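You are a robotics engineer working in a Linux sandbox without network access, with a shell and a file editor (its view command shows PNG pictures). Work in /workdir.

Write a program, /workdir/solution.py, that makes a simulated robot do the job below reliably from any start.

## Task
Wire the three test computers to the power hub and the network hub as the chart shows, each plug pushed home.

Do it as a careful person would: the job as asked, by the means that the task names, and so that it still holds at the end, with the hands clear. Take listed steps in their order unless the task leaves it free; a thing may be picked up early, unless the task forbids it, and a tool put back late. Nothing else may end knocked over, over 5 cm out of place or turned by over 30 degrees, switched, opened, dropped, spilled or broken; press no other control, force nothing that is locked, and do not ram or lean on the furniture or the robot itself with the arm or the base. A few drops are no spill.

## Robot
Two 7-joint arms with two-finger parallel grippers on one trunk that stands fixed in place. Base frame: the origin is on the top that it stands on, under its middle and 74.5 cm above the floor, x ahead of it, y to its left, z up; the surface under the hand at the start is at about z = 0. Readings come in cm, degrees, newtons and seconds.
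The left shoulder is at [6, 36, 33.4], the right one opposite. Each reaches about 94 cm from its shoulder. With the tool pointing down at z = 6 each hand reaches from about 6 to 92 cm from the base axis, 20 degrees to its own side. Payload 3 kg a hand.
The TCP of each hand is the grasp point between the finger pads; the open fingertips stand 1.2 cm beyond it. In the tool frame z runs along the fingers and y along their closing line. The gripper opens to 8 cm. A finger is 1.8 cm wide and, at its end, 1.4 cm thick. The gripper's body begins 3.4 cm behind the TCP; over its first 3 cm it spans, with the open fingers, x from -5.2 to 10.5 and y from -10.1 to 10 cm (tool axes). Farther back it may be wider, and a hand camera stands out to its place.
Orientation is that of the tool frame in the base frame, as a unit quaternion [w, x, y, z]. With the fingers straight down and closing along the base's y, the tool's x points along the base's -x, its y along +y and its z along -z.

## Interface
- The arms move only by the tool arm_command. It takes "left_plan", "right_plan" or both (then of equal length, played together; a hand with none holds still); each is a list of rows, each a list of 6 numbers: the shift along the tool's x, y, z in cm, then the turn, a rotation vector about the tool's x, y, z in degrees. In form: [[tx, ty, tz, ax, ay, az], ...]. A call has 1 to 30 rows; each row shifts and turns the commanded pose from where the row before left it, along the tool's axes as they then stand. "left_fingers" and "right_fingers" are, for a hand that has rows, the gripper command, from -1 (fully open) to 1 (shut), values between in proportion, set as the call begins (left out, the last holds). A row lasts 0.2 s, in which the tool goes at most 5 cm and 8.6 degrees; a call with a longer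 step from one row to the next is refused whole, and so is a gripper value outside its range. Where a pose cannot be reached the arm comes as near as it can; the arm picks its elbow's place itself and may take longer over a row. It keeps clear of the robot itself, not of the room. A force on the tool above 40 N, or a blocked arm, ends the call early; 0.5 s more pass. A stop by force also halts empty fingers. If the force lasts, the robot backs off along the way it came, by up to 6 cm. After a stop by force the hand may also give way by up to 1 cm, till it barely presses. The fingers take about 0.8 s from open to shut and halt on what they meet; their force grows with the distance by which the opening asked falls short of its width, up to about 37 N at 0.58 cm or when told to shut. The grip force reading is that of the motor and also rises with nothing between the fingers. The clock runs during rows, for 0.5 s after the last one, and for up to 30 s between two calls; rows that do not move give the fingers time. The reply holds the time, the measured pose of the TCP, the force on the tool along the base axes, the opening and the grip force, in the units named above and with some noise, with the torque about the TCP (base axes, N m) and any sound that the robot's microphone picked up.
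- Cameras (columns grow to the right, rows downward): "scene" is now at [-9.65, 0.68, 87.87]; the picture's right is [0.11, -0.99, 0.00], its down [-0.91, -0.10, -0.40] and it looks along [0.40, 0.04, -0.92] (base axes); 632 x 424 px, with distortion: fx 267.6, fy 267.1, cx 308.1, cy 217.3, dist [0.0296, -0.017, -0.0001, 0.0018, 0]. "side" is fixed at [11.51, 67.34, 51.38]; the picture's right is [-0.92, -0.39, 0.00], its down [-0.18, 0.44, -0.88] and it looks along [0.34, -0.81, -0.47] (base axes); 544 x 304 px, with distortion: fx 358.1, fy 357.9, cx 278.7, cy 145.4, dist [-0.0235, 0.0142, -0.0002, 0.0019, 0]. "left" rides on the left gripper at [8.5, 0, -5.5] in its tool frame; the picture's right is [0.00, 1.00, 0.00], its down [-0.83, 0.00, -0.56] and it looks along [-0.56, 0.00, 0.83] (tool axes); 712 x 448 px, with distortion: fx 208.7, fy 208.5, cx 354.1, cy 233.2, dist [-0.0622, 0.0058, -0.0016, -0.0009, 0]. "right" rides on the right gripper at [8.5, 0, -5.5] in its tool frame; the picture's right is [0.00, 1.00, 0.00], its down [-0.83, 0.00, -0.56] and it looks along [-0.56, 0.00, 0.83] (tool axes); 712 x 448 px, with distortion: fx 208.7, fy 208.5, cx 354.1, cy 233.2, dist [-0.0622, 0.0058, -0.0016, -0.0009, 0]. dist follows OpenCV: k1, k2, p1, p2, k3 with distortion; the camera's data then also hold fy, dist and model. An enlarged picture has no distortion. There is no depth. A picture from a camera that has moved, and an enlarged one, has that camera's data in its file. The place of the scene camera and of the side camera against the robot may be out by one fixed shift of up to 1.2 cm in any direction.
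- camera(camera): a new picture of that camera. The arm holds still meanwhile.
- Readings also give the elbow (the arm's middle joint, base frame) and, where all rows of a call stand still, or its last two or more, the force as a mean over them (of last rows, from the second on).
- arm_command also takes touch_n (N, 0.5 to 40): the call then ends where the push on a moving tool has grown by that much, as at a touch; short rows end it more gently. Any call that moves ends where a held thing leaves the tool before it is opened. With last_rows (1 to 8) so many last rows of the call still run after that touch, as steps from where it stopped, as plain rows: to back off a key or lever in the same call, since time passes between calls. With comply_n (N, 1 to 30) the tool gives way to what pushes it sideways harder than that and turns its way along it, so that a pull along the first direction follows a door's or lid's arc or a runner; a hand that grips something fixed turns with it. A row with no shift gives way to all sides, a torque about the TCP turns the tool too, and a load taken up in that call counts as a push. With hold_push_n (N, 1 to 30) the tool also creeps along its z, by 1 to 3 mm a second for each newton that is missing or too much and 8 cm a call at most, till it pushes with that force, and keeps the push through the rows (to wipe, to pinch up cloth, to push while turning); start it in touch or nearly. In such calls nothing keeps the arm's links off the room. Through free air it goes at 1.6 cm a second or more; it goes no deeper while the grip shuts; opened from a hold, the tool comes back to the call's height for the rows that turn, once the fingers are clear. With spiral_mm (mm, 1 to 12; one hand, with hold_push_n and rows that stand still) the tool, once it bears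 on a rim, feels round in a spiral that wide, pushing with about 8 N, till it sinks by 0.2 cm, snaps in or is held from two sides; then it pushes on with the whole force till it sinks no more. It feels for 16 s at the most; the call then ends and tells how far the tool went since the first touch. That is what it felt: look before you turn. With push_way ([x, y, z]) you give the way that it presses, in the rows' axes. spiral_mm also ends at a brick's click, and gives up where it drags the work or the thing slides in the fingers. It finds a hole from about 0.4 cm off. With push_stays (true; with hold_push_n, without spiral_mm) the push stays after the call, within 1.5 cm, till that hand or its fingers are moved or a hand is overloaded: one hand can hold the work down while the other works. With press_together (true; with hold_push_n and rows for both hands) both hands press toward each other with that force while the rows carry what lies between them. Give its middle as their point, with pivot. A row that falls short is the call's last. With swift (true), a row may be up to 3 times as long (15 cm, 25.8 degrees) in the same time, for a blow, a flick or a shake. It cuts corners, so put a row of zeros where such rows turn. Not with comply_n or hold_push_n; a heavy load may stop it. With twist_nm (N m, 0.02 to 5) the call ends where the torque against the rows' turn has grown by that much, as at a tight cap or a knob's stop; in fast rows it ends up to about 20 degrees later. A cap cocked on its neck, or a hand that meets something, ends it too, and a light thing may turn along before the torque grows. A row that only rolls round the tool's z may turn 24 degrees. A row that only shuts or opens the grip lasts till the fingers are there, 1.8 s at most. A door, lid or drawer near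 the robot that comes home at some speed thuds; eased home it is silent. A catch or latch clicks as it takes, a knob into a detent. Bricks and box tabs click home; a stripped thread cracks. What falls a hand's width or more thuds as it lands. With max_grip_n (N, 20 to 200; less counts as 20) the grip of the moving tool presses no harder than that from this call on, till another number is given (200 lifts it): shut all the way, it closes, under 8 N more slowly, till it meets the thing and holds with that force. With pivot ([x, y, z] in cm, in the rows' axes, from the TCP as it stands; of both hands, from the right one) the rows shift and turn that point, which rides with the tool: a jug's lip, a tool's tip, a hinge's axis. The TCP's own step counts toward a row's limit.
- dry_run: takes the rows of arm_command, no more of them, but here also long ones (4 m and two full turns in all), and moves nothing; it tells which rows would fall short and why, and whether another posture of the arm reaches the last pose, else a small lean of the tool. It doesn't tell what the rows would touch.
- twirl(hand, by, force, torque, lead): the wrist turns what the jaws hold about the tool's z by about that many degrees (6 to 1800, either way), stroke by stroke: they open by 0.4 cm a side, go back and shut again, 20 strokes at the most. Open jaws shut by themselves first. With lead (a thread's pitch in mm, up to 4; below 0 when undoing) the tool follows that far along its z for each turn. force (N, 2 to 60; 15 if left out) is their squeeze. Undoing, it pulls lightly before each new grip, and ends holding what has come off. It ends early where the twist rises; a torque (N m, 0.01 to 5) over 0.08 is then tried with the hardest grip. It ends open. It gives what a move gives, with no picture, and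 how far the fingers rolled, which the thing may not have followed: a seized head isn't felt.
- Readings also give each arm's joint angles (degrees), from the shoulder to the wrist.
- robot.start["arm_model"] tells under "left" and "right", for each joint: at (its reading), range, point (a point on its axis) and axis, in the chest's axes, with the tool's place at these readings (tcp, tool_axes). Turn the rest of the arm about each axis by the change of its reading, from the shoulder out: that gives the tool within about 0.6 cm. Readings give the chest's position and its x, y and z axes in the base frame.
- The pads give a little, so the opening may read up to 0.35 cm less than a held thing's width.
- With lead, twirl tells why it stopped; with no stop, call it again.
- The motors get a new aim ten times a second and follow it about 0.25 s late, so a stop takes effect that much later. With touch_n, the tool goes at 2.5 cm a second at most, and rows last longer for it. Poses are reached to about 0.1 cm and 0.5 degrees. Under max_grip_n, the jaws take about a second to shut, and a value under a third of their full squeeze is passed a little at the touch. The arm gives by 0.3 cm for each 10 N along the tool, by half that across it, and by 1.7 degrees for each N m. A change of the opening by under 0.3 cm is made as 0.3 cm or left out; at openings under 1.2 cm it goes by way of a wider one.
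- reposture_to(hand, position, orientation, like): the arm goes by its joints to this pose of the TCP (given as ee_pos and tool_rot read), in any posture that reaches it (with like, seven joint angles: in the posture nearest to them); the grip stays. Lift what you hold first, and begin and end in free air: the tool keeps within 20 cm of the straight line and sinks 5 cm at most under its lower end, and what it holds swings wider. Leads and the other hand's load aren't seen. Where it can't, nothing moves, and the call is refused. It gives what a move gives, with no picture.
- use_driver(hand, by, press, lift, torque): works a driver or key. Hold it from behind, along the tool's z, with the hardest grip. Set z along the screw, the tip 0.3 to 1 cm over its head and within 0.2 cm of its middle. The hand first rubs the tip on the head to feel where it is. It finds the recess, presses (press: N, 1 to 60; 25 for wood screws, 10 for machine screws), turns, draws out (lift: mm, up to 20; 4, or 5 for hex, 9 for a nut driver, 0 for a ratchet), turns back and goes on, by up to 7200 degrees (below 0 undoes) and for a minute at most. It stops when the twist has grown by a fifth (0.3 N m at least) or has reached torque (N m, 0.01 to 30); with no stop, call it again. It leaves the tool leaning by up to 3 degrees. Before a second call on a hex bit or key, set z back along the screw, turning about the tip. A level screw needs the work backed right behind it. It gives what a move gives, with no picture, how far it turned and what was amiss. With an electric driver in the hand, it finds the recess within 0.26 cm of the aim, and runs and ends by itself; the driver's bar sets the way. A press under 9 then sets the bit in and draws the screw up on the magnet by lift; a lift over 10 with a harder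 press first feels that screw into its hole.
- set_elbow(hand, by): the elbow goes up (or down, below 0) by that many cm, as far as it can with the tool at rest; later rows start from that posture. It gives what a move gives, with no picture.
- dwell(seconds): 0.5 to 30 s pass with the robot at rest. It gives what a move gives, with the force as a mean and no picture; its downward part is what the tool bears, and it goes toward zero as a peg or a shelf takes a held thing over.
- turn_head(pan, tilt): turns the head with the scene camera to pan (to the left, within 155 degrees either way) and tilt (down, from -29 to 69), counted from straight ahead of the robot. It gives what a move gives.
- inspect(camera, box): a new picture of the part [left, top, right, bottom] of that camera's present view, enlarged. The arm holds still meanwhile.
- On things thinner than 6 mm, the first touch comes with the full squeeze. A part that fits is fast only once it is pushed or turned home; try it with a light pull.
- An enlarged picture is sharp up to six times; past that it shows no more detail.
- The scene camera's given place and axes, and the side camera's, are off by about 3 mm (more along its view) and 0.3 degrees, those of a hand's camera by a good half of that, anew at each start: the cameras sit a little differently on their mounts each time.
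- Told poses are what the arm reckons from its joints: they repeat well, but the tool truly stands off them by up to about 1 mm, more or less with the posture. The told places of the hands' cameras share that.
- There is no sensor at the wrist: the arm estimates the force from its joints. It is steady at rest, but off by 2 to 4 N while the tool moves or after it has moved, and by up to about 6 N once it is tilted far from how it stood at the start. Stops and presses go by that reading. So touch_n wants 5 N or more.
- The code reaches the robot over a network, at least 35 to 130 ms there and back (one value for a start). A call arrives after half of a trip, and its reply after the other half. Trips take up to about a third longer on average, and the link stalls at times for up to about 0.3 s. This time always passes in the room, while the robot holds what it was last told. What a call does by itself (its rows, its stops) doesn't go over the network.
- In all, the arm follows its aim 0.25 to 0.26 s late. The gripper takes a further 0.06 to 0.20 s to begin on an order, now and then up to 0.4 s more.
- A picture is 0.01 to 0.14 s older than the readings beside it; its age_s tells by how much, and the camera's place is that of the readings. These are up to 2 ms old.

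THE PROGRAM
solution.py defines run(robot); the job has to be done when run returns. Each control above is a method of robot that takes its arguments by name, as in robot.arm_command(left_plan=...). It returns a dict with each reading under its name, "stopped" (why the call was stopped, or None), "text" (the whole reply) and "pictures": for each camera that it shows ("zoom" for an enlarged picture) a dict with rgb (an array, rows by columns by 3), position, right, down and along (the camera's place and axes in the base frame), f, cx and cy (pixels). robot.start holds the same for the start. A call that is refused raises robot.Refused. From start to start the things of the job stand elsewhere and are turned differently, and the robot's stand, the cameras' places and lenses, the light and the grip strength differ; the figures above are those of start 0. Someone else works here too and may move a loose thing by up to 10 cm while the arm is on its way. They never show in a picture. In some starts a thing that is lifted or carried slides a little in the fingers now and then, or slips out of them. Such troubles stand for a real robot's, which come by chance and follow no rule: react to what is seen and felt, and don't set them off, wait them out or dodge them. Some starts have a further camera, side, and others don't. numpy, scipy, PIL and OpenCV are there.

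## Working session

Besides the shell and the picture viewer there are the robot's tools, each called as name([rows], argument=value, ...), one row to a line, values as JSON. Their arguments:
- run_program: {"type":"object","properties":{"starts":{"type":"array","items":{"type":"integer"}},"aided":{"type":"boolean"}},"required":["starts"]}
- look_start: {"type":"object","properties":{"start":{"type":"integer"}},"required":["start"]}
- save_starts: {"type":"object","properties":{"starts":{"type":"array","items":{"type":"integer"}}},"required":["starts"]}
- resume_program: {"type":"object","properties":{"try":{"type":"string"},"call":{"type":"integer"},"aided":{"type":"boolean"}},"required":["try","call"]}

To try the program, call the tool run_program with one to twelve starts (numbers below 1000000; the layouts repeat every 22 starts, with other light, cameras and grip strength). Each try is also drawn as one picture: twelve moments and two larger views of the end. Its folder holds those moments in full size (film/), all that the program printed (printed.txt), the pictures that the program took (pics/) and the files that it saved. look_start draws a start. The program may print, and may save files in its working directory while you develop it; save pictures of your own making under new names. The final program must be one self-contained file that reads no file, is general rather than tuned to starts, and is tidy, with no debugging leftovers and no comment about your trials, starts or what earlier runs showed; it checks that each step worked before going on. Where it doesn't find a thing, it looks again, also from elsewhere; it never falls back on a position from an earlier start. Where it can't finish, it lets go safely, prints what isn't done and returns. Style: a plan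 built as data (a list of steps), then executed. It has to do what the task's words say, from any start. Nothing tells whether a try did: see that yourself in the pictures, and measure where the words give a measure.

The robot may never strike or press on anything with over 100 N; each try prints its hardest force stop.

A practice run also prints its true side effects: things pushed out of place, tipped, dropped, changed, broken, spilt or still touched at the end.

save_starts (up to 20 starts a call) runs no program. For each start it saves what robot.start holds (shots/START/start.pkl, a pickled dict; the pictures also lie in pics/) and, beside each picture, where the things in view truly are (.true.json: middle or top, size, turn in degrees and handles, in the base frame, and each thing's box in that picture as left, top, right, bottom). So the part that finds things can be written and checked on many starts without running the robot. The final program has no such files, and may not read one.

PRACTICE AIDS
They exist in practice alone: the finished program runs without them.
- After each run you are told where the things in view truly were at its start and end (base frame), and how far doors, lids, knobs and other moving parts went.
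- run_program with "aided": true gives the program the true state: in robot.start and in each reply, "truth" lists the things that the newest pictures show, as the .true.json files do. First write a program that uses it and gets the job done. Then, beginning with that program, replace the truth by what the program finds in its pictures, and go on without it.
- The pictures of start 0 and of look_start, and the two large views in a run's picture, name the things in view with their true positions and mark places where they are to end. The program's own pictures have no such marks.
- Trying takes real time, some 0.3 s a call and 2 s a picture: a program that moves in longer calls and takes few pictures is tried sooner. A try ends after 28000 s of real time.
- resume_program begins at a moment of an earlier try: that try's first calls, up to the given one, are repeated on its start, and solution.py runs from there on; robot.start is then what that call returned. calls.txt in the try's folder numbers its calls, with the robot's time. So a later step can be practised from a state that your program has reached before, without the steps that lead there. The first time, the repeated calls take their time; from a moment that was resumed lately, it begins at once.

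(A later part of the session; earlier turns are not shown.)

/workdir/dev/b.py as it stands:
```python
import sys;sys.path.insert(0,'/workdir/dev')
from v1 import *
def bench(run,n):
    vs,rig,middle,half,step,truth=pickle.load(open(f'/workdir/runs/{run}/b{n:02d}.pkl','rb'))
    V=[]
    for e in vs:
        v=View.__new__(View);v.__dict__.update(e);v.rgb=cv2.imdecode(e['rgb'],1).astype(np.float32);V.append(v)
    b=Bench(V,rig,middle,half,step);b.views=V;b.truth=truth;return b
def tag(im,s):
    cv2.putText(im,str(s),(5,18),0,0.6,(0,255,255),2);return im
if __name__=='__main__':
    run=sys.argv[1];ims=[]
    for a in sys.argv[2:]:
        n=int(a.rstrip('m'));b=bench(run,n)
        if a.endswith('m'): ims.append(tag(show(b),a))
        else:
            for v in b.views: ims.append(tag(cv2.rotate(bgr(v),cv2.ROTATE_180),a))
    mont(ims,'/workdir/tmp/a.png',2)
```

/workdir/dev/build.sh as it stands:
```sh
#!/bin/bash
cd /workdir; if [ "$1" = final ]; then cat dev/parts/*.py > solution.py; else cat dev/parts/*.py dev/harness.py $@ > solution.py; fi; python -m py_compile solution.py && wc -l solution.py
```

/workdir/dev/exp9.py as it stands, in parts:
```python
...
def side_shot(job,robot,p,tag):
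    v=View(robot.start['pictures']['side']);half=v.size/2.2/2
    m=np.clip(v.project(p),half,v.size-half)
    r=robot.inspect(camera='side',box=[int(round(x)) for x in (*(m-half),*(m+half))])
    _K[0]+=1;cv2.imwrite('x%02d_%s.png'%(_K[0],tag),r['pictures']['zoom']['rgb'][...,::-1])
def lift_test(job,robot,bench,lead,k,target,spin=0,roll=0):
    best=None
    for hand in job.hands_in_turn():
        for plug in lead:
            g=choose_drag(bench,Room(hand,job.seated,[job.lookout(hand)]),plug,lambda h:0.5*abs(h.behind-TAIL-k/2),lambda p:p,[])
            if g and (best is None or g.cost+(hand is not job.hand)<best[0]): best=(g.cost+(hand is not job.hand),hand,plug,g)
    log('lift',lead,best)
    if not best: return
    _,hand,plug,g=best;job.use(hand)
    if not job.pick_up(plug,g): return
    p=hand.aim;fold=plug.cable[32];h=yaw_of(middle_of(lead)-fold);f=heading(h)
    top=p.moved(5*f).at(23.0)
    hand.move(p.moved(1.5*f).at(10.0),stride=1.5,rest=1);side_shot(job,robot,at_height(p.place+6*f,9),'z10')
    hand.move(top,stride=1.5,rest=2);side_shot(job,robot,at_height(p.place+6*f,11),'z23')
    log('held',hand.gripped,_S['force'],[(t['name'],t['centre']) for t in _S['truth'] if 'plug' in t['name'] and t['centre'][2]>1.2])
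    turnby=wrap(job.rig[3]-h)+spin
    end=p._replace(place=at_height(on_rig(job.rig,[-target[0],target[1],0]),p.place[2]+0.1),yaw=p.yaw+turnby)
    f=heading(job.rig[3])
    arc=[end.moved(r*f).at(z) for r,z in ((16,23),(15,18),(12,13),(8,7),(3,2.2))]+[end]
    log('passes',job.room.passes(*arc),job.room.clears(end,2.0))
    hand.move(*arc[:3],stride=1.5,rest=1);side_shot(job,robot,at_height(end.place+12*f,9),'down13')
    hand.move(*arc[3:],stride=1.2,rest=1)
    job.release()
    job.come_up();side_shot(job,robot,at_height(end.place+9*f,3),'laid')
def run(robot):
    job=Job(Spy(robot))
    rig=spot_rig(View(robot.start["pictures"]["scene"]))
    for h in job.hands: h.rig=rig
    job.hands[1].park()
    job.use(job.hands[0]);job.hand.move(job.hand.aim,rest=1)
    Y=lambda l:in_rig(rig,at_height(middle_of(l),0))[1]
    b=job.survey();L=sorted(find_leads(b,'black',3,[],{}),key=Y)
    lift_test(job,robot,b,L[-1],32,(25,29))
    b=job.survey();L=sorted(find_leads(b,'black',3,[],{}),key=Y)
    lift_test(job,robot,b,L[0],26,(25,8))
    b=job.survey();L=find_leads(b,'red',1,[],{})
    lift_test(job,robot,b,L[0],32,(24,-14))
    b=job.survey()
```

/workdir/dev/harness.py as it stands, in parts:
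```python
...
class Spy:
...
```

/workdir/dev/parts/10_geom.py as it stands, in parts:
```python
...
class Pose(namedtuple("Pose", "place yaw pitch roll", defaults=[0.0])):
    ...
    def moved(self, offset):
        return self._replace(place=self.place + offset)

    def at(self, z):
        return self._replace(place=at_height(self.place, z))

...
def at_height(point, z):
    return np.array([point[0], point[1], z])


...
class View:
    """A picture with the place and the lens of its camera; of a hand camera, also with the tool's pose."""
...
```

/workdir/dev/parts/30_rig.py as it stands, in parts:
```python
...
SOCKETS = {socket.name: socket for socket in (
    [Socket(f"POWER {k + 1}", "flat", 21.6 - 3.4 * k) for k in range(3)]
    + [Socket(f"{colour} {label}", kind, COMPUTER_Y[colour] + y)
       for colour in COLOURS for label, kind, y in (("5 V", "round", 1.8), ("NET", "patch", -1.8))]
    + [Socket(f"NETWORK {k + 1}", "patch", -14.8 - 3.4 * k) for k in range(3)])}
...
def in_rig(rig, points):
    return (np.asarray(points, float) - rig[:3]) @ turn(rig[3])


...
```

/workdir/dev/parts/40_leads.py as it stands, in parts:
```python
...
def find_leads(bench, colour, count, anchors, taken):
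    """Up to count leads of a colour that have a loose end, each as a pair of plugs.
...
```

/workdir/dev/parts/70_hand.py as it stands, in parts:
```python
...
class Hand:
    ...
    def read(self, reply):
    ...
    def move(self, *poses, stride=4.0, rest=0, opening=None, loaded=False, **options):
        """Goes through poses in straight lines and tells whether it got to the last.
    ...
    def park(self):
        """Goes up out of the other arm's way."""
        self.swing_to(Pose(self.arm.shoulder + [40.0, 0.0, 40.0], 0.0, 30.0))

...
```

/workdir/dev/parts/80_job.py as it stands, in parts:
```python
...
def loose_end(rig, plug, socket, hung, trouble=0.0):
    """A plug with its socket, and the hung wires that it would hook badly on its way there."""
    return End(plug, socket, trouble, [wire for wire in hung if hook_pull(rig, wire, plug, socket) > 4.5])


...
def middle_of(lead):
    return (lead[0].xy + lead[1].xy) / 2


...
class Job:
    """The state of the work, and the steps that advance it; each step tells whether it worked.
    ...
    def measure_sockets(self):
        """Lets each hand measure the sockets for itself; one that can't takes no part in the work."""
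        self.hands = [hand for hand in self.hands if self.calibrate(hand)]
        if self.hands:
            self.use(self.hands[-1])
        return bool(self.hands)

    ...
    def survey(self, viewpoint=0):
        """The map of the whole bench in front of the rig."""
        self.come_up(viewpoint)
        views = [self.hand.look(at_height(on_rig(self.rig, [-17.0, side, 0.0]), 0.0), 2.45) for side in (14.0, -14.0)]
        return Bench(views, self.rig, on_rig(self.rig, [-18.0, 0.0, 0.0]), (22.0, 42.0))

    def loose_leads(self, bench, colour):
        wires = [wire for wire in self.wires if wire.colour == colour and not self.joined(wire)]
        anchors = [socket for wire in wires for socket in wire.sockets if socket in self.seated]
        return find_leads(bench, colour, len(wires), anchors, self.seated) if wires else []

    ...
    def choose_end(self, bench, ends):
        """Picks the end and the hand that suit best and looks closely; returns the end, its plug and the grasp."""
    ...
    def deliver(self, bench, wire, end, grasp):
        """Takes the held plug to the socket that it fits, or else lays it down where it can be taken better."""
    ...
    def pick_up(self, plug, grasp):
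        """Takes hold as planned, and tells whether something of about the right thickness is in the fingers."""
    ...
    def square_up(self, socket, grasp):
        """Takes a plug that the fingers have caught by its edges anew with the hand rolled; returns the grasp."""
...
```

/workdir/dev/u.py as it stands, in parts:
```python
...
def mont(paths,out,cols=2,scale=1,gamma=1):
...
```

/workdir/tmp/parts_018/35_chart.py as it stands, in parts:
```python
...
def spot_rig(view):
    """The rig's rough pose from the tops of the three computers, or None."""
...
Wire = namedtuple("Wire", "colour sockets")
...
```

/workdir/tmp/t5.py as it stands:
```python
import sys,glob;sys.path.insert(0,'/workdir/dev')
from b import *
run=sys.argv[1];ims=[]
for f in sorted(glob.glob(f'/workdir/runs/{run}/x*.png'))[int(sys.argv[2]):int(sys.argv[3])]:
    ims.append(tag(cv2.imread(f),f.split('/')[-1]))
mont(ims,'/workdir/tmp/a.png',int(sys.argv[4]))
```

View /workdir/tmp/a.png

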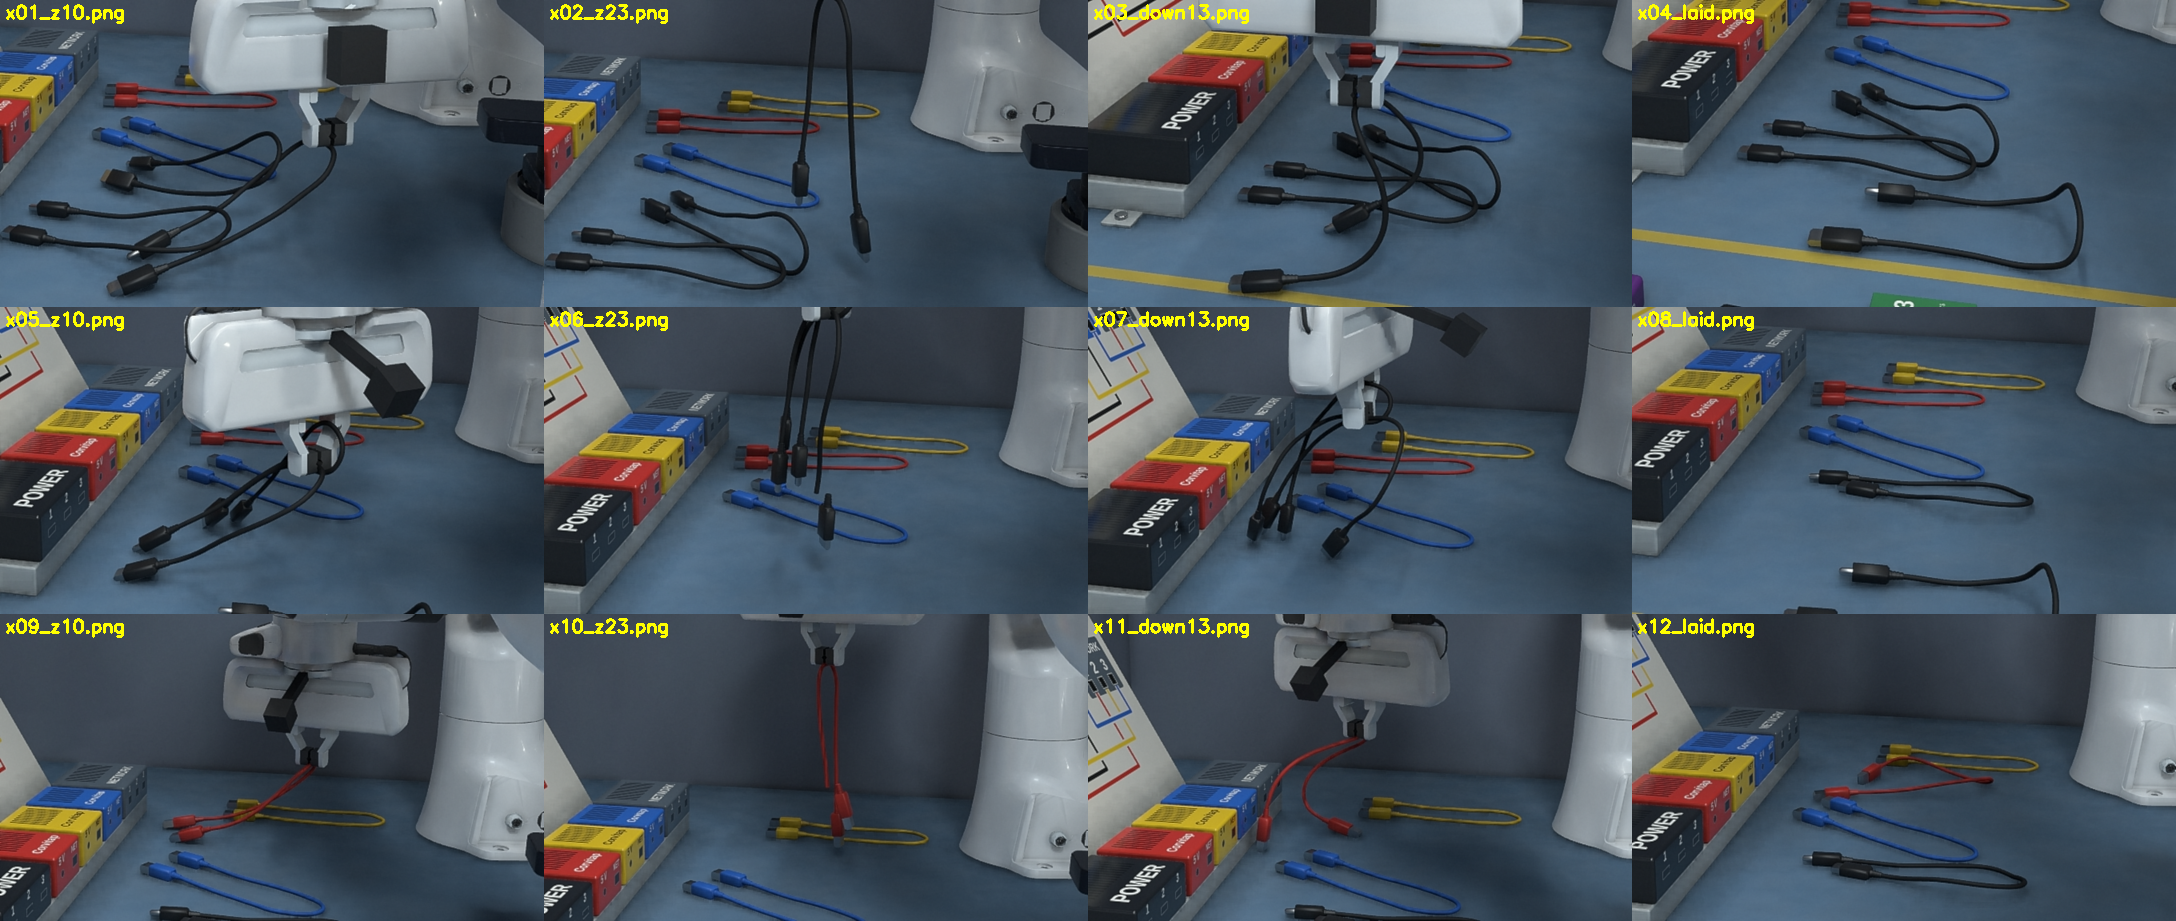

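```bash
cd /workdir; cat > dev/w.py <<'E'
import sys;sys.path.insert(0,'/workdir/dev')
from b import *
ims=[]
for n in sys.argv[2:]:
    b=bench(sys.argv[1],int(n))
    im=np.clip(b.rgb*np.array([95,125,150]),0,255).astype(np.uint8)[...,::-1].copy();im[~b.seen]=30
    if im.shape[1]>800: im=im[20:400,60:780]
    ims.append(tag(im.copy(),n))
mont(ims,'/workdir/tmp/a.png',2)
E
python dev/w.py 024_start89 1 3 5 7
```

```text
(no output)
```

View /workdir/tmp/a.png

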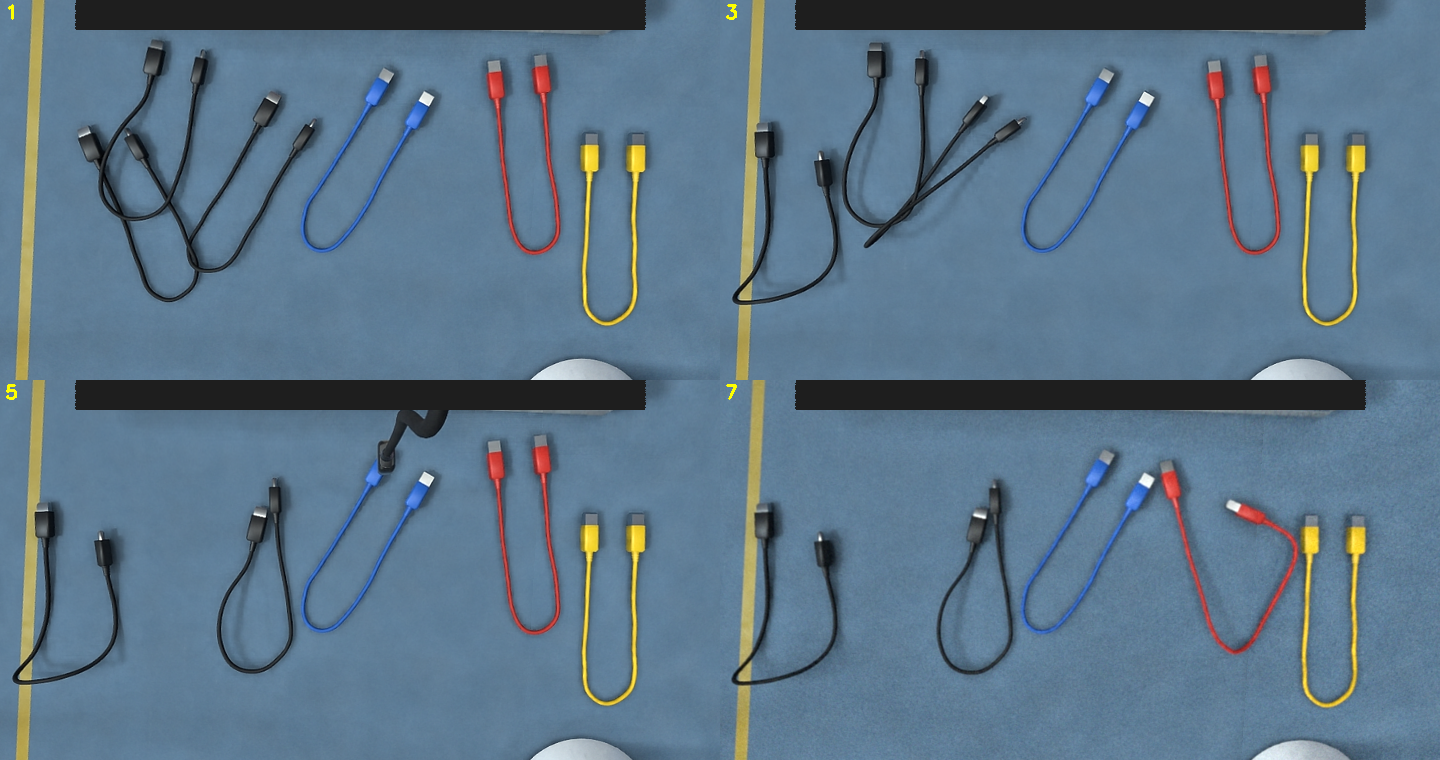

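```bash
cd /workdir/dev; python - <<'E'
s=open('exp9.py').read()
s=s[:s.index('def run(robot)')]
s=s.replace("""    hand.move(p.moved(1.5*f).at(10.0),stride=1.5,rest=1);side_shot(job,robot,at_height(p.place+6*f,9),'z10')
    hand.move(top,stride=1.5,rest=2);side_shot(job,robot,at_height(p.place+6*f,11),'z23')
""","""    hand.move(p.moved(1.5*f).at(10.0),top,stride=1.5)
    if abs(p.yaw+180-job.rig[3])<abs(p.yaw-180-job.rig[3]): spin=180
    else: spin=-180
""").replace("((16,23),(15,18),(12,13),(8,7),(3,2.2))","((21,23),(21,18.3),(15,16.5),(9,9),(3,2.2))").replace("hand.move(*arc[:3],stride=1.5,rest=1)","hand.move(arc[0],stride=1.5,rest=5);hand.move(*arc[1:3],stride=1.0)")
s+='''
def run(robot):
    job=Job(Spy(robot))
    rig=spot_rig(View(robot.start["pictures"]["scene"]))
    for h in job.hands: h.rig=rig
    job.hands[0].park();job.hands=job.hands[1:]
    job.measure_sockets();rig=job.rig
    S=SOCKETS;job.wires=[Wire(c,(S[a],S[b])) for c,a,b in (('black','POWER 1','red 5 V'),('black','POWER 2','yellow 5 V'),('black','POWER 3','blue 5 V'),('red','red NET','NETWORK 1'),('yellow','yellow NET','NETWORK 2'),('blue','blue NET','NETWORK 3'))]
    Y=lambda l:in_rig(rig,at_height(middle_of(l),0))[1]
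    b=job.survey();L=sorted(find_leads(b,'black',3,[],{}),key=Y)
    lift_test(job,robot,b,L[0],32,(26,Y(L[0])))
    L=find_leads(b,'red',1,[],{})
    lift_test(job,robot,b,L[0],32,(26,Y(L[0])))
    for wire in (job.wires[2],job.wires[3]):
        b=job.survey();L=sorted(job.loose_leads(b,wire.colour),key=Y)
        plug=max(L[0],key=lambda p:p.width);socket=wire.sockets[0] if wire.colour=='black' else wire.sockets[1]
        c=job.choose_end(b,[loose_end(rig,plug,socket,[])])
        if c and job.pick_up(*c[1:]): job.deliver(b,wire,c[0],job.square_up(socket,c[2]))
    job.survey()
'''
open('exp10.py','w').write(s)
E
./build.sh dev/exp10.py
```

```text
2007 solution.py
```

run_program(starts=[83], aided=true)

```text
start 83: the program ran to its end; ended at 151 s after 78 calls; force stops 0; side effects: none; picture: runs/025_start83/film.png
truly, at the start (base frame, cm): power lead middle [19.2, 20.7, 0.3]; flat power plug middle [29.3, 20.7, 0.5], turned -103.0 degrees; round power plug middle [28.3, 16.2, 0.6], turned -103.0 degrees; power lead middle [18.4, 9.8, 0.3]; flat power plug middle [28.3, 11.3, 0.5], turned -94.0 degrees; round power plug middle [28.0, 6.7, 0.6], turned -94.0 degrees; power lead middle [20.8, 0.3, 0.3]; flat power plug middle [30.9, 0.5, 0.5], turned -102.0 degrees; round power plug middle [30.0, -4.0, 0.6], turned -102.0 degrees; red patch lead middle [19.2, -17.7, 0.3]; red patch plug middle [29.5, -18.7, 0.6], turned -108.0 degrees; red patch plug middle [28.1, -23.0, 0.6], turned -108.0 degrees; yellow patch lead middle [27.0, -36.4, 0.3]; yellow patch plug middle [37.1, -34.8, 0.6], turned -94.0 degrees; yellow patch plug middle [36.8, -39.4, 0.6], turned -94.0 degrees; blue patch lead middle [24.9, -10.9, 0.3]
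truly, at the end (base frame, cm): power lead middle [19.2, 20.7, 0.3]; flat power plug middle [29.3, 20.7, 0.5], turned -103.0 degrees; round power plug middle [28.3, 16.2, 0.6], turned -103.0 degrees; power lead middle [18.4, 9.8, 0.3]; flat power plug middle [28.3, 11.3, 0.5], turned -94.0 degrees; round power plug middle [28.0, 6.8, 0.6], turned -96.0 degrees; power lead middle [27.3, 6.5, 3.6]; flat power plug middle [39.2, 7.8, 4.2], turned 90.0 degrees; round power plug middle [33.2, 2.0, 0.6], turned -39.0 degrees; red patch lead middle [35.4, -22.1, 12.5]; red patch plug middle [34.7, -25.5, 2.5], turned 85.0 degrees; red patch plug middle [35.3, -18.8, 2.5], turned 87.0 degrees; yellow patch lead middle [27.0, -36.4, 0.3]; yellow patch plug middle [37.1, -34.8, 0.6], turned -94.0 degrees; yellow patch plug middle [36.8, -39.4, 0.6], turned -94.0 degrees; blue patch lead middle [24.2, -11.2, 0.3]
```

```bash
cd /workdir; cat runs/025_start83/log.txt | cut -c1-260; python tmp/t5.py 025_start83 0 4 2; cp tmp/a.png tmp/a1.png; ls runs/025_start83/*.pkl | tr '\n' ' '
```

```text
  #8 calibrate left -> True [40.46 -7.01  4.22  0.12] [ 0.26  0.07 -0.19]
lift (<black flat [31.   0.5] y-11 s0.91 w1.49> <black round [30. -4.] y-12 s0.94 w0.99>) (0.03 left <black round [30. -4.] y-12 s0.94 w0.99> G([14.6  2.4  1.4] y-115 p4 r-0 o2.0 b18.3 c0.0) leave)
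  #14 still_there B02 -> True
  #17 pick_up -> True (0.36) 0.05
held 0.36 (1.30 -1.70 0.50) ((flat power plug (23.70 4.50 6.80)) (round power plug (22.90 -3.40 6.20)))
passes False False
      jump#20 True 5.72 [-14.  -6.  67. 137.   3.  48. 129.] [-30. -16.  82. 136.  17.  50. 118.] P([35.4 -1.7 23. ] y79 p4 r0)
      jump#21 True 11.60 [-33. -12.  94. 145.  15.  38. 127.] [-31. -33.  93. 143.  43.  48. 107.] P([29.4 -1.8 16.5] y79 p4 r0)
      jump#22 False 4.79 [-38. -38. 130. 147.  70.  30. 109.] [-47. -32. 135. 147.  61.  25. 111.] P([14.4 -1.8  1.5] y79 p4 r0)
lift (<red patch [ 29.4 -18.7] y-19 s1.00 w1.39> <red patch [ 27.9 -23.1] y-19 s1.00 w1.38>) (0.00 left <red patch [ 27.9 -23.1] y-19 s1.00 w1.38> G([ 12.6 -15.2   1.4] y-109 p4 r-0 o2.0 b18.3 c0.0) leave)
  #28 still_there B03 -> True
  #31 pick_up -> True (0.36) 0.02
held 0.36 (1.80 -1.60 -0.10) ((red patch plug (22.30 -14.30 6.10)) (red patch plug (20.10 -21.60 5.60)))
passes False False
      jump#34 False 23.48 [ 48.  25.  17. 101. -10.  60. 159.] [121.  56. -77.  98.  53.  77. 119.] P([ 35.5 -20.9  23. ] y90 p4 r0)
      jump#35 False 4.28 [128.  58. -73. 105.  58.  70. 124.] [121.  55. -76.  98.  52.  76. 119.] P([ 29.5 -20.9  16.5] y90 p4 r0)
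      jump#36 False 13.28 [139.  65. -60. 111.  70.  57. 131.] [121.  55. -76.  98.  52.  76. 119.] P([ 14.5 -20.9   1.5] y90 p4 r0)
  #41 loose_leads B04 black -> ((<black flat [31.1 -6.5] y-0 s0.91 w1.58> <black round [32.9  0.9] y-1 s0.93 w1.09>) (<black round [28.   6.7] y-4 s0.96 w1.02> <black flat [28.3 11.2] y-4 s0.90 w1.46>) (<black round [28.3 16.2] y-12 s0.92 w1.06> <black flat [2
  #41 choose_grasp B04 L -> G([30.8 -6.5  1.4] y-0 p4 r-0 o2.4 b0.0 direct c1.0) in[0.  0.6] leave
  #43 look_closely -> (B05 <black flat [31.3 -6.5] y0 s0.89 w1.50>)
  #43 choose_grasp B05 L -> G([31.1 -6.5  1.4] y0 p4 r-0 o2.4 b0.0 direct c1.0) in[-0.   0.9] leave
  #43 chosen <black flat [31.3 -6.5] y0 s0.89 w1.50> G([31.1 -6.5  1.4] y0 p4 r-0 o2.4 b0.0 direct c1.0) in[-0.   0.9] leave POWER 3 left
      truth {'centre': [31.1, -6.4, 0.5], 'size': [1.6, 0.9, 4.5], 'yaw': 90.0, 'tilt': 90, 'foot_top_z': [0.0, 0.9]}
  #45 still_there B06 -> True
      stop#50 touch [31.04 -6.46  1.72]
  #51 pick_up -> True (1.54) 0.33
      regrip 7 [ 0.22 -1.26  4.  ] [ -0.4   -0.23 -11.65]
      heard#61 snap [39.4   7.82  5.65]
  #64 push_in POWER 3 -> True
  #68 loose_leads B08 red -> ((<red patch [ 35.2 -26.5] y120 s0.79 w1.23> <red patch [ 36.  -19.5] y135 s0.73 w1.19>))
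  #68 choose_grasp B08 L -> G([ 34.8 -26.4   1.9] y-50 p12 r10 o2.6 b0.0 back c6.4)
  #70 look_closely -> (B09 None)
  #72 choose_end -> None
runs/025_start83/b01.pkl runs/025_start83/b02.pkl runs/025_start83/b03.pkl runs/025_start83/b04.pkl runs/025_start83/b05.pkl runs/025_start83/b06.pkl runs/025_start83/b08.pkl runs/025_start83/b09.pkl runs/025_start83/b10.pkl runs/025_start83/g07.pkl 
```

View /workdir/runs/025_start83/film.png

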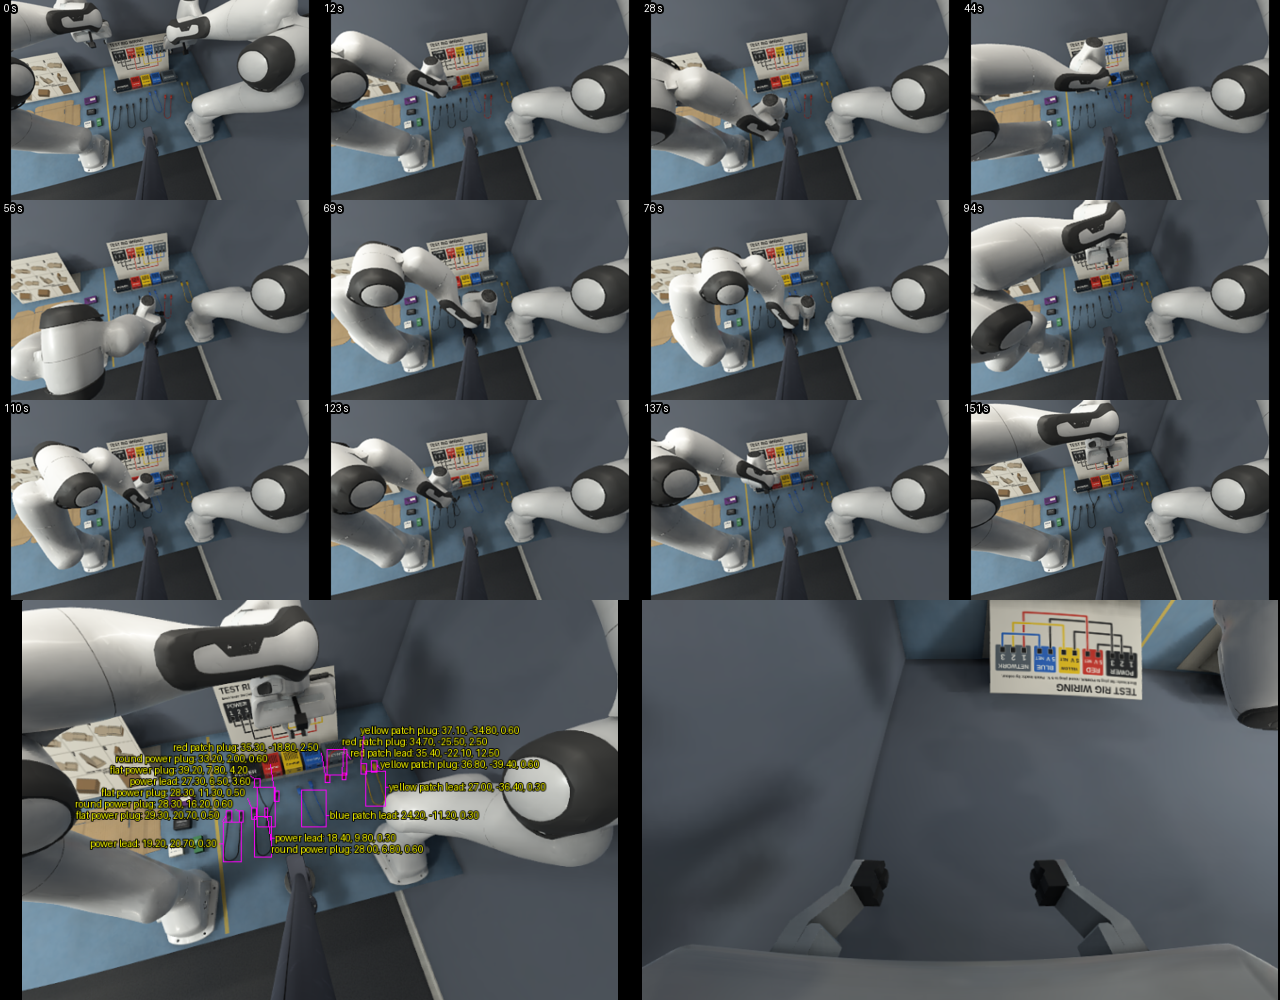

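```bash
cd /workdir; sed -n 60,135p runs/021_start23/calls.txt | awk '{printf "%s %s(%.1f) ", $1, substr($4,1,4), $2-p; p=$2} END{print ""}'; grep -n "connect\|plan_wiring" runs/021_start23/log.txt | cut -c1-200; sed -n 1,75p runs/021_start23/log.txt | cut -c1-170; which gcc g++ clang; nproc; python -c "import numba" 
```

```text
60 insp(131.0) 61 insp(0.1) 62 arm_(8.7) 63 insp(0.1) 64 arm_(1.5) 65 arm_(3.2) 66 arm_(1.6) 67 arm_(2.0) 68 arm_(1.9) 69 arm_(1.2) 70 arm_(4.2) 71 repo(0.9) 72 insp(0.1) 73 insp(0.1) 74 insp(4.7) 75 insp(0.1) 76 repo(4.7) 77 repo(1.7) 78 arm_(2.2) 79 insp(0.1) 80 arm_(2.7) 81 insp(0.1) 82 arm_(1.5) 83 arm_(3.2) 84 arm_(1.6) 85 arm_(1.6) 86 arm_(3.3) 87 insp(0.1) 88 arm_(1.6) 89 insp(0.1) 90 arm_(2.6) 91 arm_(1.4) 92 arm_(1.0) 93 arm_(3.7) 94 arm_(0.8) 95 arm_(1.6) 96 arm_(1.6) 97 arm_(3.2) 98 repo(1.9) 99 insp(0.1) 100 insp(0.1) 101 arm_(4.5) 102 insp(0.2) 103 arm_(3.3) 104 insp(0.2) 105 arm_(1.4) 106 arm_(3.3) 107 arm_(1.8) 108 arm_(1.4) 109 arm_(2.8) 110 insp(0.1) 111 arm_(1.6) 112 insp(0.1) 113 arm_(6.3) 114 arm_(3.0) 115 arm_(1.6) 116 arm_(1.2) 117 arm_(3.4) 118 insp(0.1) 119 insp(0.1) 120 arm_(4.4) 121 insp(0.1) 122 arm_(3.0) 123 insp(0.1) 124 arm_(1.4) 125 arm_(3.3) 126 arm_(1.8) 127 arm_(1.6) 128 arm_(2.6) 129 insp(0.1) 130 arm_(1.6) 131 insp(0.1) 132 arm_(2.5) 133 arm_(1.5) 134 arm_(1.0) 135 arm_(3.7) 
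39:  #73 plan_wiring -> ((blue NET-NETWORK 3 [ 35.   -14.71]) (POWER 3-blue 5 V [35.03 -4.73]) (POWER 2-yellow 5 V [34.74  7.32]) (POWER 1-red 5 V [31.43 11.84]) (red NET-NETWORK 1 [ 36.21 -27.38]) (y
76:  #138 connect blue NET-NETWORK 3 -> True t=273 cpu=47 
100:  #183 connect POWER 3-blue 5 V -> True t=349 cpu=59 
152:  #261 connect POWER 2-yellow 5 V -> True t=494 cpu=82 
164:  #282 connect POWER 1-red 5 V -> False t=534 cpu=83 
190:  #310 plan_wiring -> ((POWER 3-blue 5 V None) (red NET-NETWORK 1 [ 36.39 -27.64]) (yellow NET-NETWORK 2 [ 33.32 -37.81]) (POWER 1-red 5 V None))
203:  #332 connect POWER 3-blue 5 V -> True t=617 cpu=103 
241:  #404 connect red NET-NETWORK 1 -> True t=748 cpu=116 
  #9 calibrate right -> True [ 45.45 -12.     4.17  -0.02] [ 0.34  0.01 -0.23]
  #19 calibrate left -> True [ 45.3  -11.95   4.05  -0.34] [-0.17 -0.02  0.11]
  #21 check_seats -> 0
  #24 loose_leads B01 red -> ((<red patch [ 40.  -25.5] y8 s1.00 w1.48> <red patch [ 40.6 -30.1] y8 s0.99 w1.42>))
  #24 loose_leads B01 yellow -> ((<yellow patch [ 33.1 -35.2] y0 s0.97 w1.48> <yellow patch [ 33.3 -39.7] y-0 s0.93 w1.52>))
  #24 loose_leads B01 blue -> ((<blue patch [ 38.7 -13.7] y-27 s1.00 w1.47> <blue patch [ 36.6 -17.8] y-28 s1.00 w1.53>))
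  #24 loose_leads B01 black -> ((<black round [40.1  4. ] y-8 s0.97 w1.03> <black flat [40.8  8.5] y-11 s0.86 w1.47>) (<black round [33.9 -6.6] y-29 s0.96 w0.97> <black f
  #24 choose_draw B01 L <red patch [ 40.6 -30.1] y8 s0.99 w1.42> [-4.33  0.83  0.  ] -> G([ 23.9 -28.9   1.5] y-116 p12 r-0 o2.0 b19.3 c0.7) leave
  #26 still_there B02 -> True
  #29 pick_up -> True (0.25) 0.06
      jump#33 True 4.74 [55. 14. -4. 95. 20. 88. 47.] [16. 17. 40. 96. 10. 85. 54.] P([ 36.7 -12.9  36.4] y-0 p-25 r0)
  #36 loose_leads B03 red -> ((<red patch [ 37.6 -29.8] y-2 s1.00 w1.45> <red patch [ 34.9 -25. ] y-4 s1.00 w1.41>))
  #36 loose_leads B03 yellow -> ((<yellow patch [ 33.1 -35.2] y1 s0.97 w1.48> <yellow patch [ 33.2 -39.8] y0 s0.94 w1.52>))
  #36 loose_leads B03 blue -> ((<blue patch [ 36.6 -17.8] y-28 s1.00 w1.48> <blue patch [ 38.7 -13.7] y-27 s1.00 w1.47>))
  #36 loose_leads B03 black -> ((<black round [33.9 -6.7] y-30 s0.95 w0.97> <black flat [36.2 -2.7] y-25 s0.93 w1.46>) (<black round [40.1  4. ] y-8 s0.96 w1.08> <black f
  #36 choose_draw B03 L <blue patch [ 38.7 -13.7] y-27 s1.00 w1.47> [-2.45  0.13  0.  ] -> G([22.9 -9.7  1.4] y-255 p4 r0 o2.0 b19.3 c0.5) leave
  #39 still_there B04 -> True
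  #42 pick_up -> True (0.37) 0.05
  #49 loose_leads B05 red -> ((<red patch [ 34.8 -25. ] y-4 s1.00 w1.40> <red patch [ 37.6 -29.8] y-2 s1.00 w1.45>))
  #49 loose_leads B05 yellow -> ((<yellow patch [ 33.1 -35.2] y0 s0.97 w1.48> <yellow patch [ 33.2 -39.8] y0 s0.94 w1.47>))
  #49 loose_leads B05 blue -> ((<blue patch [ 36.1 -12.3] y-26 s1.00 w1.47> <blue patch [ 33.9 -17.1] y-20 s1.00 w1.46>))
  #49 loose_leads B05 black -> ((<black round [33.9 -6.7] y-30 s0.96 w0.97> <black flat [36.1 -2.8] y-26 s0.93 w1.46>) (<black round [40.  4.] y-8 s0.96 w1.03> <black fla
  #49 choose_draw B05 L <black flat [40.8  8.4] y-11 s0.86 w1.52> [-4.27 -0.88  0.  ] -> G([36.5  9.6  1.4] y-32 p4 r-0 o2.0 b4.3 c1.5) leave
  #49 choose_draw B05 L <black round [40.  4.] y-8 s0.96 w1.03> [-4.27 -0.88  0.  ] -> G([25.3  8.9  1.4] y-78 p-4 r-0 o2.0 b16.3 c1.3) leave
  #49 choose_draw B05 R <black flat [40.8  8.4] y-11 s0.86 w1.52> [-4.27 -0.88  0.  ] -> G([25.3  9.2  1.4] y107 p4 r0 o2.4 b19.3 c0.7) in[ 0. -0.] leave
  #51 still_there B06 -> True
  #54 pick_up -> True (0.31) 0.10
  #61 loose_leads B07 red -> ((<red patch [ 37.6 -29.8] y-2 s0.99 w1.45> <red patch [ 34.8 -25. ] y-4 s1.00 w1.41>))
  #61 loose_leads B07 yellow -> ((<yellow patch [ 33.1 -35.2] y0 s0.97 w1.48> <yellow patch [ 33.2 -39.7] y-0 s0.94 w1.52>))
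  #61 loose_leads B07 blue -> ((<blue patch [ 33.9 -17.1] y-20 s1.00 w1.46> <blue patch [ 36.1 -12.3] y-25 s1.00 w1.47>))
  #61 loose_leads B07 black -> ((<black round [33.9 -6.7] y-29 s0.95 w0.97> <black flat [36.2 -2.7] y-26 s0.92 w1.46>) (<black round [30.4  8.8] y54 s0.91 w1.13> <black f
  #61 choose_draw B07 L <black round [39.9  3.9] y-3 s0.96 w1.04> [-3.47 -0.71  0.  ] -> G([22.9  7.   1.4] y-72 p-4 r-0 o2.0 b18.3 c0.2) leave
  #63 still_there B08 -> True
  #66 pick_up -> True (0.26) 0.01
  #73 loose_leads B09 red -> ((<red patch [ 37.6 -29.8] y-2 s1.00 w1.45> <red patch [ 34.8 -25. ] y-4 s1.00 w1.40>))
  #73 loose_leads B09 yellow -> ((<yellow patch [ 33.1 -35.2] y1 s0.97 w1.48> <yellow patch [ 33.2 -39.8] y0 s0.94 w1.47>))
  #73 loose_leads B09 blue -> ((<blue patch [ 36.1 -12.3] y-25 s1.00 w1.42> <blue patch [ 33.9 -17.1] y-19 s1.00 w1.46>))
  #73 loose_leads B09 black -> ((<black round [33.9 -6.7] y-29 s0.97 w1.02> <black flat [36.2 -2.8] y-26 s0.93 w1.46>) (<black round [36.4  3.9] y-0 s0.95 w1.04> <black f
  #73 plan_wiring -> ((blue NET-NETWORK 3 [ 35.   -14.71]) (POWER 3-blue 5 V [35.03 -4.73]) (POWER 2-yellow 5 V [34.74  7.32]) (POWER 1-red 5 V [31.43 11.84]) (red NET-NE
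  #75 loose_leads B10 blue -> ((<blue patch [ 36.1 -12.3] y-25 s1.00 w1.42> <blue patch [ 33.9 -17.1] y-20 s1.00 w1.46>))
  #75 loose_ends -> (E(<blue patch [ 33.9 -17.1] y-20 s1.00 w1.46> NETWORK 3 t0.1 ()) E(<blue patch [ 36.1 -12.3] y-25 s1.00 w1.42> blue NET t5.3 ()))
  #75 choose_grasp B10 L -> G([ 33.7 -17.1   1.4] y-20 p4 r-0 o2.3 b0.0 c3.5)
  #75 choose_grasp B10 R -> G([ 33.8 -17.1   1.4] y-20 p-4 r-0 o2.3 b0.0 direct c0.2)
  #79 look_closely -> (B11 <blue patch [ 34.1 -17.3] y-19 s1.00 w1.50>)
  #79 choose_grasp B11 R -> G([ 34.  -17.3   1.4] y-19 p-4 r-0 o2.3 b0.0 direct c0.2)
  #79 chosen <blue patch [ 34.1 -17.3] y-19 s1.00 w1.50> G([ 34.  -17.3   1.4] y-19 p-4 r-0 o2.3 b0.0 direct c0.2) NETWORK 3 right
  #81 still_there B12 -> True
  #84 pick_up -> True (1.37) 0.00
      grip 13 [ 0.08 -0.78 -4.  ] [0. 0. 0.]
      heard#93 snap [ 44.18 -33.61   5.  ]
  #96 push_in NETWORK 3 -> True
  #100 loose_leads B14 blue -> ((<blue patch [ 37.7 -13.7] y57 s1.00 w1.48> <blue patch [ 45.1 -35.4] y-0 s1.00 w0.00 @NETWORK 3>))
  #100 loose_ends -> (E(<blue patch [ 37.7 -13.7] y57 s1.00 w1.48> blue NET t0.0 ()))
  #100 choose_grasp B14 R -> G([ 37.4 -14.    1.5] y37 p12 r0 o3.1 b0.0 direct c0.9)
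  #100 choose_grasp B14 L -> G([ 37.2 -14.5   1.4] y37 p4 r0 o3.1 b0.7 direct c1.1)
  #102 look_closely -> (B15 <blue patch [ 37.7 -13.6] y57 s1.00 w1.45>)
  #102 choose_grasp B15 R -> G([ 37.4 -13.9   1.5] y37 p12 r0 o3.0 b0.0 direct c0.9)
  #102 chosen <blue patch [ 37.7 -13.6] y57 s1.00 w1.45> G([ 37.4 -13.9   1.5] y37 p12 r0 o3.0 b0.0 direct c0.9) blue NET right
  #104 still_there B16 -> True
  #107 pick_up -> True (1.37) 0.01
      grip 17 [ 0.35 -0.88 12.  ] [0. 0. 0.]
  #112 push_in blue NET -> False
  #116 put_down P([ 37.4 -13.9   1.5] y37 p12 r0) 7.40 ->
  #119 loose_leads B18 blue -> ((<blue patch [ 37.9 -13.9] y54 s1.00 w1.48> <blue patch [ 45.1 -35.5] y-0 s1.00 w0.00 @NETWORK 3>))
  #119 loose_ends -> (E(<blue patch [ 37.9 -13.9] y54 s1.00 w1.48> blue NET t0.0 ()))
  #119 choose_grasp B18 R -> G([ 37.8 -14.1   1.4] y34 p4 r0 o3.1 b0.0 direct c0.7)
  #119 choose_grasp B18 L -> G([ 37.4 -14.6   1.4] y34 p4 r0 o3.1 b0.7 direct c1.1)
  #121 look_closely -> (B19 <blue patch [ 37.9 -13.8] y54 s1.00 w1.45>)
  #121 choose_grasp B19 R -> G([ 37.7 -13.9   1.4] y34 p4 r0 o3.0 b0.0 direct c0.7)
  #121 chosen <blue patch [ 37.9 -13.8] y54 s1.00 w1.45> G([ 37.7 -13.9   1.4] y34 p4 r0 o3.0 b0.0 direct c0.7) blue NET right
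  #123 still_there B20 -> True
  #126 pick_up -> True (1.38) 0.00
      grip 21 [ 0.22 -0.78  4.  ] [0. 0. 0.]
      heard#135 snap [ 43.86 -21.78   5.  ]
  #138 push_in blue NET -> True
2which: no gcc in (/usr/local/sbin:/usr/local/bin:/usr/sbin:/usr/bin:/sbin:/bin)
which: no g++ in (/usr/local/sbin:/usr/local/bin:/usr/sbin:/usr/bin:/sbin:/bin)
which: no clang in (/usr/local/sbin:/usr/local/bin:/usr/sbin:/usr/bin:/sbin:/bin)
Traceback (most recent call last):
  File "<string>", line 1, in <module>
    import numba
ModuleNotFoundError: No module named 'numba'
```

```bash
cd /workdir; cat > tmp/t6.py <<'E'
import sys;sys.path.insert(0,'/workdir/dev')
from b import *
import glob
def rn(l): return glob.glob(f'/workdir/runs/02[23]_start{66+l}')[0].split('/')[-1]
def fine(c): return np.stack([np.interp(np.arange(0,len(c)-1,0.2),np.arange(len(c)),c[:,k]) for k in (0,1)],1)
for l in range(22):
    t=time.process_time();b=bench(rn(l),1);t1=time.process_time()
    L=[x for c,n in (('black',3),('blue',1),('red',1),('yellow',1)) for x in find_leads(b,c,n,[],{})]
    t2=time.process_time()
    Y=lambda l:in_rig(b.rig,at_height(middle_of(l),0))[1]
    L.sort(key=lambda x:-Y(x));nm=[x[0].colour[:3]+str(i) for i,x in enumerate(L)]
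    out=[]
    for i,j in itertools.combinations(range(len(L)),2):
        A,B=fine(L[i][0].cable),fine(L[j][0].cable);D=np.linalg.norm(A[:,None]-B,axis=2)
        if D.min()<0.6:
            ca=(b.at(b.maps[L[j][0].colour],A)*(D.min(1)<0.3)).max();cb=(b.at(b.maps[L[i][0].colour],B)*(D.min(0)<0.3)).max()
            out.append(f'{nm[i]}/{nm[j]} gap{D.min():.2f} n{(D.min(1)<0.2).sum()} cov {ca:.2f} {cb:.2f}')
    print(l,'cpu %.1f %.1f'%(t1-t,t2-t1),[len(x[0].cable) for x in L],' | '.join(out))
E
python tmp/t6.py
```

```text
0 cpu 0.4 3.8 [63, 64, 64, 63, 64, 63] 
1 cpu 0.3 3.7 [64, 65, 64, 64, 66, 64] bla0/bla1 gap0.03 n14 cov 1.00 1.00 | bla0/bla2 gap0.03 n11 cov 1.00 1.00
2 cpu 0.3 4.4 [64, 64, 64, 64, 66, 64] blu3/red4 gap0.55 n0 cov 0.00 0.00
3 cpu 0.3 3.9 [63, 64, 64, 63, 65, 64] bla1/bla2 gap0.02 n10 cov 1.00 1.00
4 cpu 0.3 4.5 [62, 62, 64, 63, 65, 63] 
5 cpu 0.3 3.4 [63, 63, 63, 64, 64, 56] bla0/bla1 gap0.03 n8 cov 1.00 1.00 | blu4/yel5 gap0.04 n8 cov 0.00 1.00
6 cpu 0.3 3.7 [63, 62, 63, 63, 64, 62] bla2/blu3 gap0.03 n11 cov 0.00 0.77
7 cpu 0.3 4.2 [63, 62, 63, 63, 64, 63] 
8 cpu 0.3 4.0 [63, 64, 62, 65, 62] 
9 cpu 0.3 4.5 [62, 64, 64, 71, 65, 64] bla2/blu3 gap0.02 n131 cov 0.00 0.99
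10 cpu 0.3 4.3 [62, 64, 63, 63, 65, 62] bla2/blu3 gap0.05 n4 cov 0.00 0.23
11 cpu 0.3 3.8 [63, 62, 63, 62, 64, 62] blu3/red4 gap0.02 n22 cov 1.00 0.00
12 cpu 0.3 4.1 [63, 63, 64, 63, 65, 63] bla0/bla1 gap0.01 n9 cov 1.00 1.00 | red4/yel5 gap0.04 n4 cov 1.00 0.00
13 cpu 0.3 4.0 [64, 64, 64, 63, 65, 63] 
14 cpu 0.3 4.7 [63, 63, 63, 63, 65, 64] bla2/blu3 gap0.04 n12 cov 0.00 0.88
15 cpu 0.3 3.7 [62, 63, 63, 64, 63] bla0/bla1 gap0.05 n4 cov 1.00 1.00
16 cpu 0.3 4.1 [65, 64, 64, 64, 65, 62] bla1/bla2 gap0.01 n26 cov 1.00 1.00
17 cpu 0.3 3.9 [62, 62, 63, 63, 64, 63] 
18 cpu 0.3 3.6 [63, 63, 63, 64, 64, 63] bla2/blu4 gap0.03 n26 cov 1.00 0.00 | red3/blu4 gap0.04 n5 cov 0.00 1.00
19 cpu 0.3 4.1 [63, 63, 63, 63, 64, 64] 
20 cpu 0.3 3.6 [63, 63, 63, 63, 65, 63] bla0/bla1 gap0.44 n0 cov 0.00 0.00 | blu3/red4 gap0.03 n17 cov 1.00 1.00
21 cpu 0.3 3.7 [63, 63, 63, 64, 65, 63] blu3/red4 gap0.03 n12 cov 1.00 1.00
```

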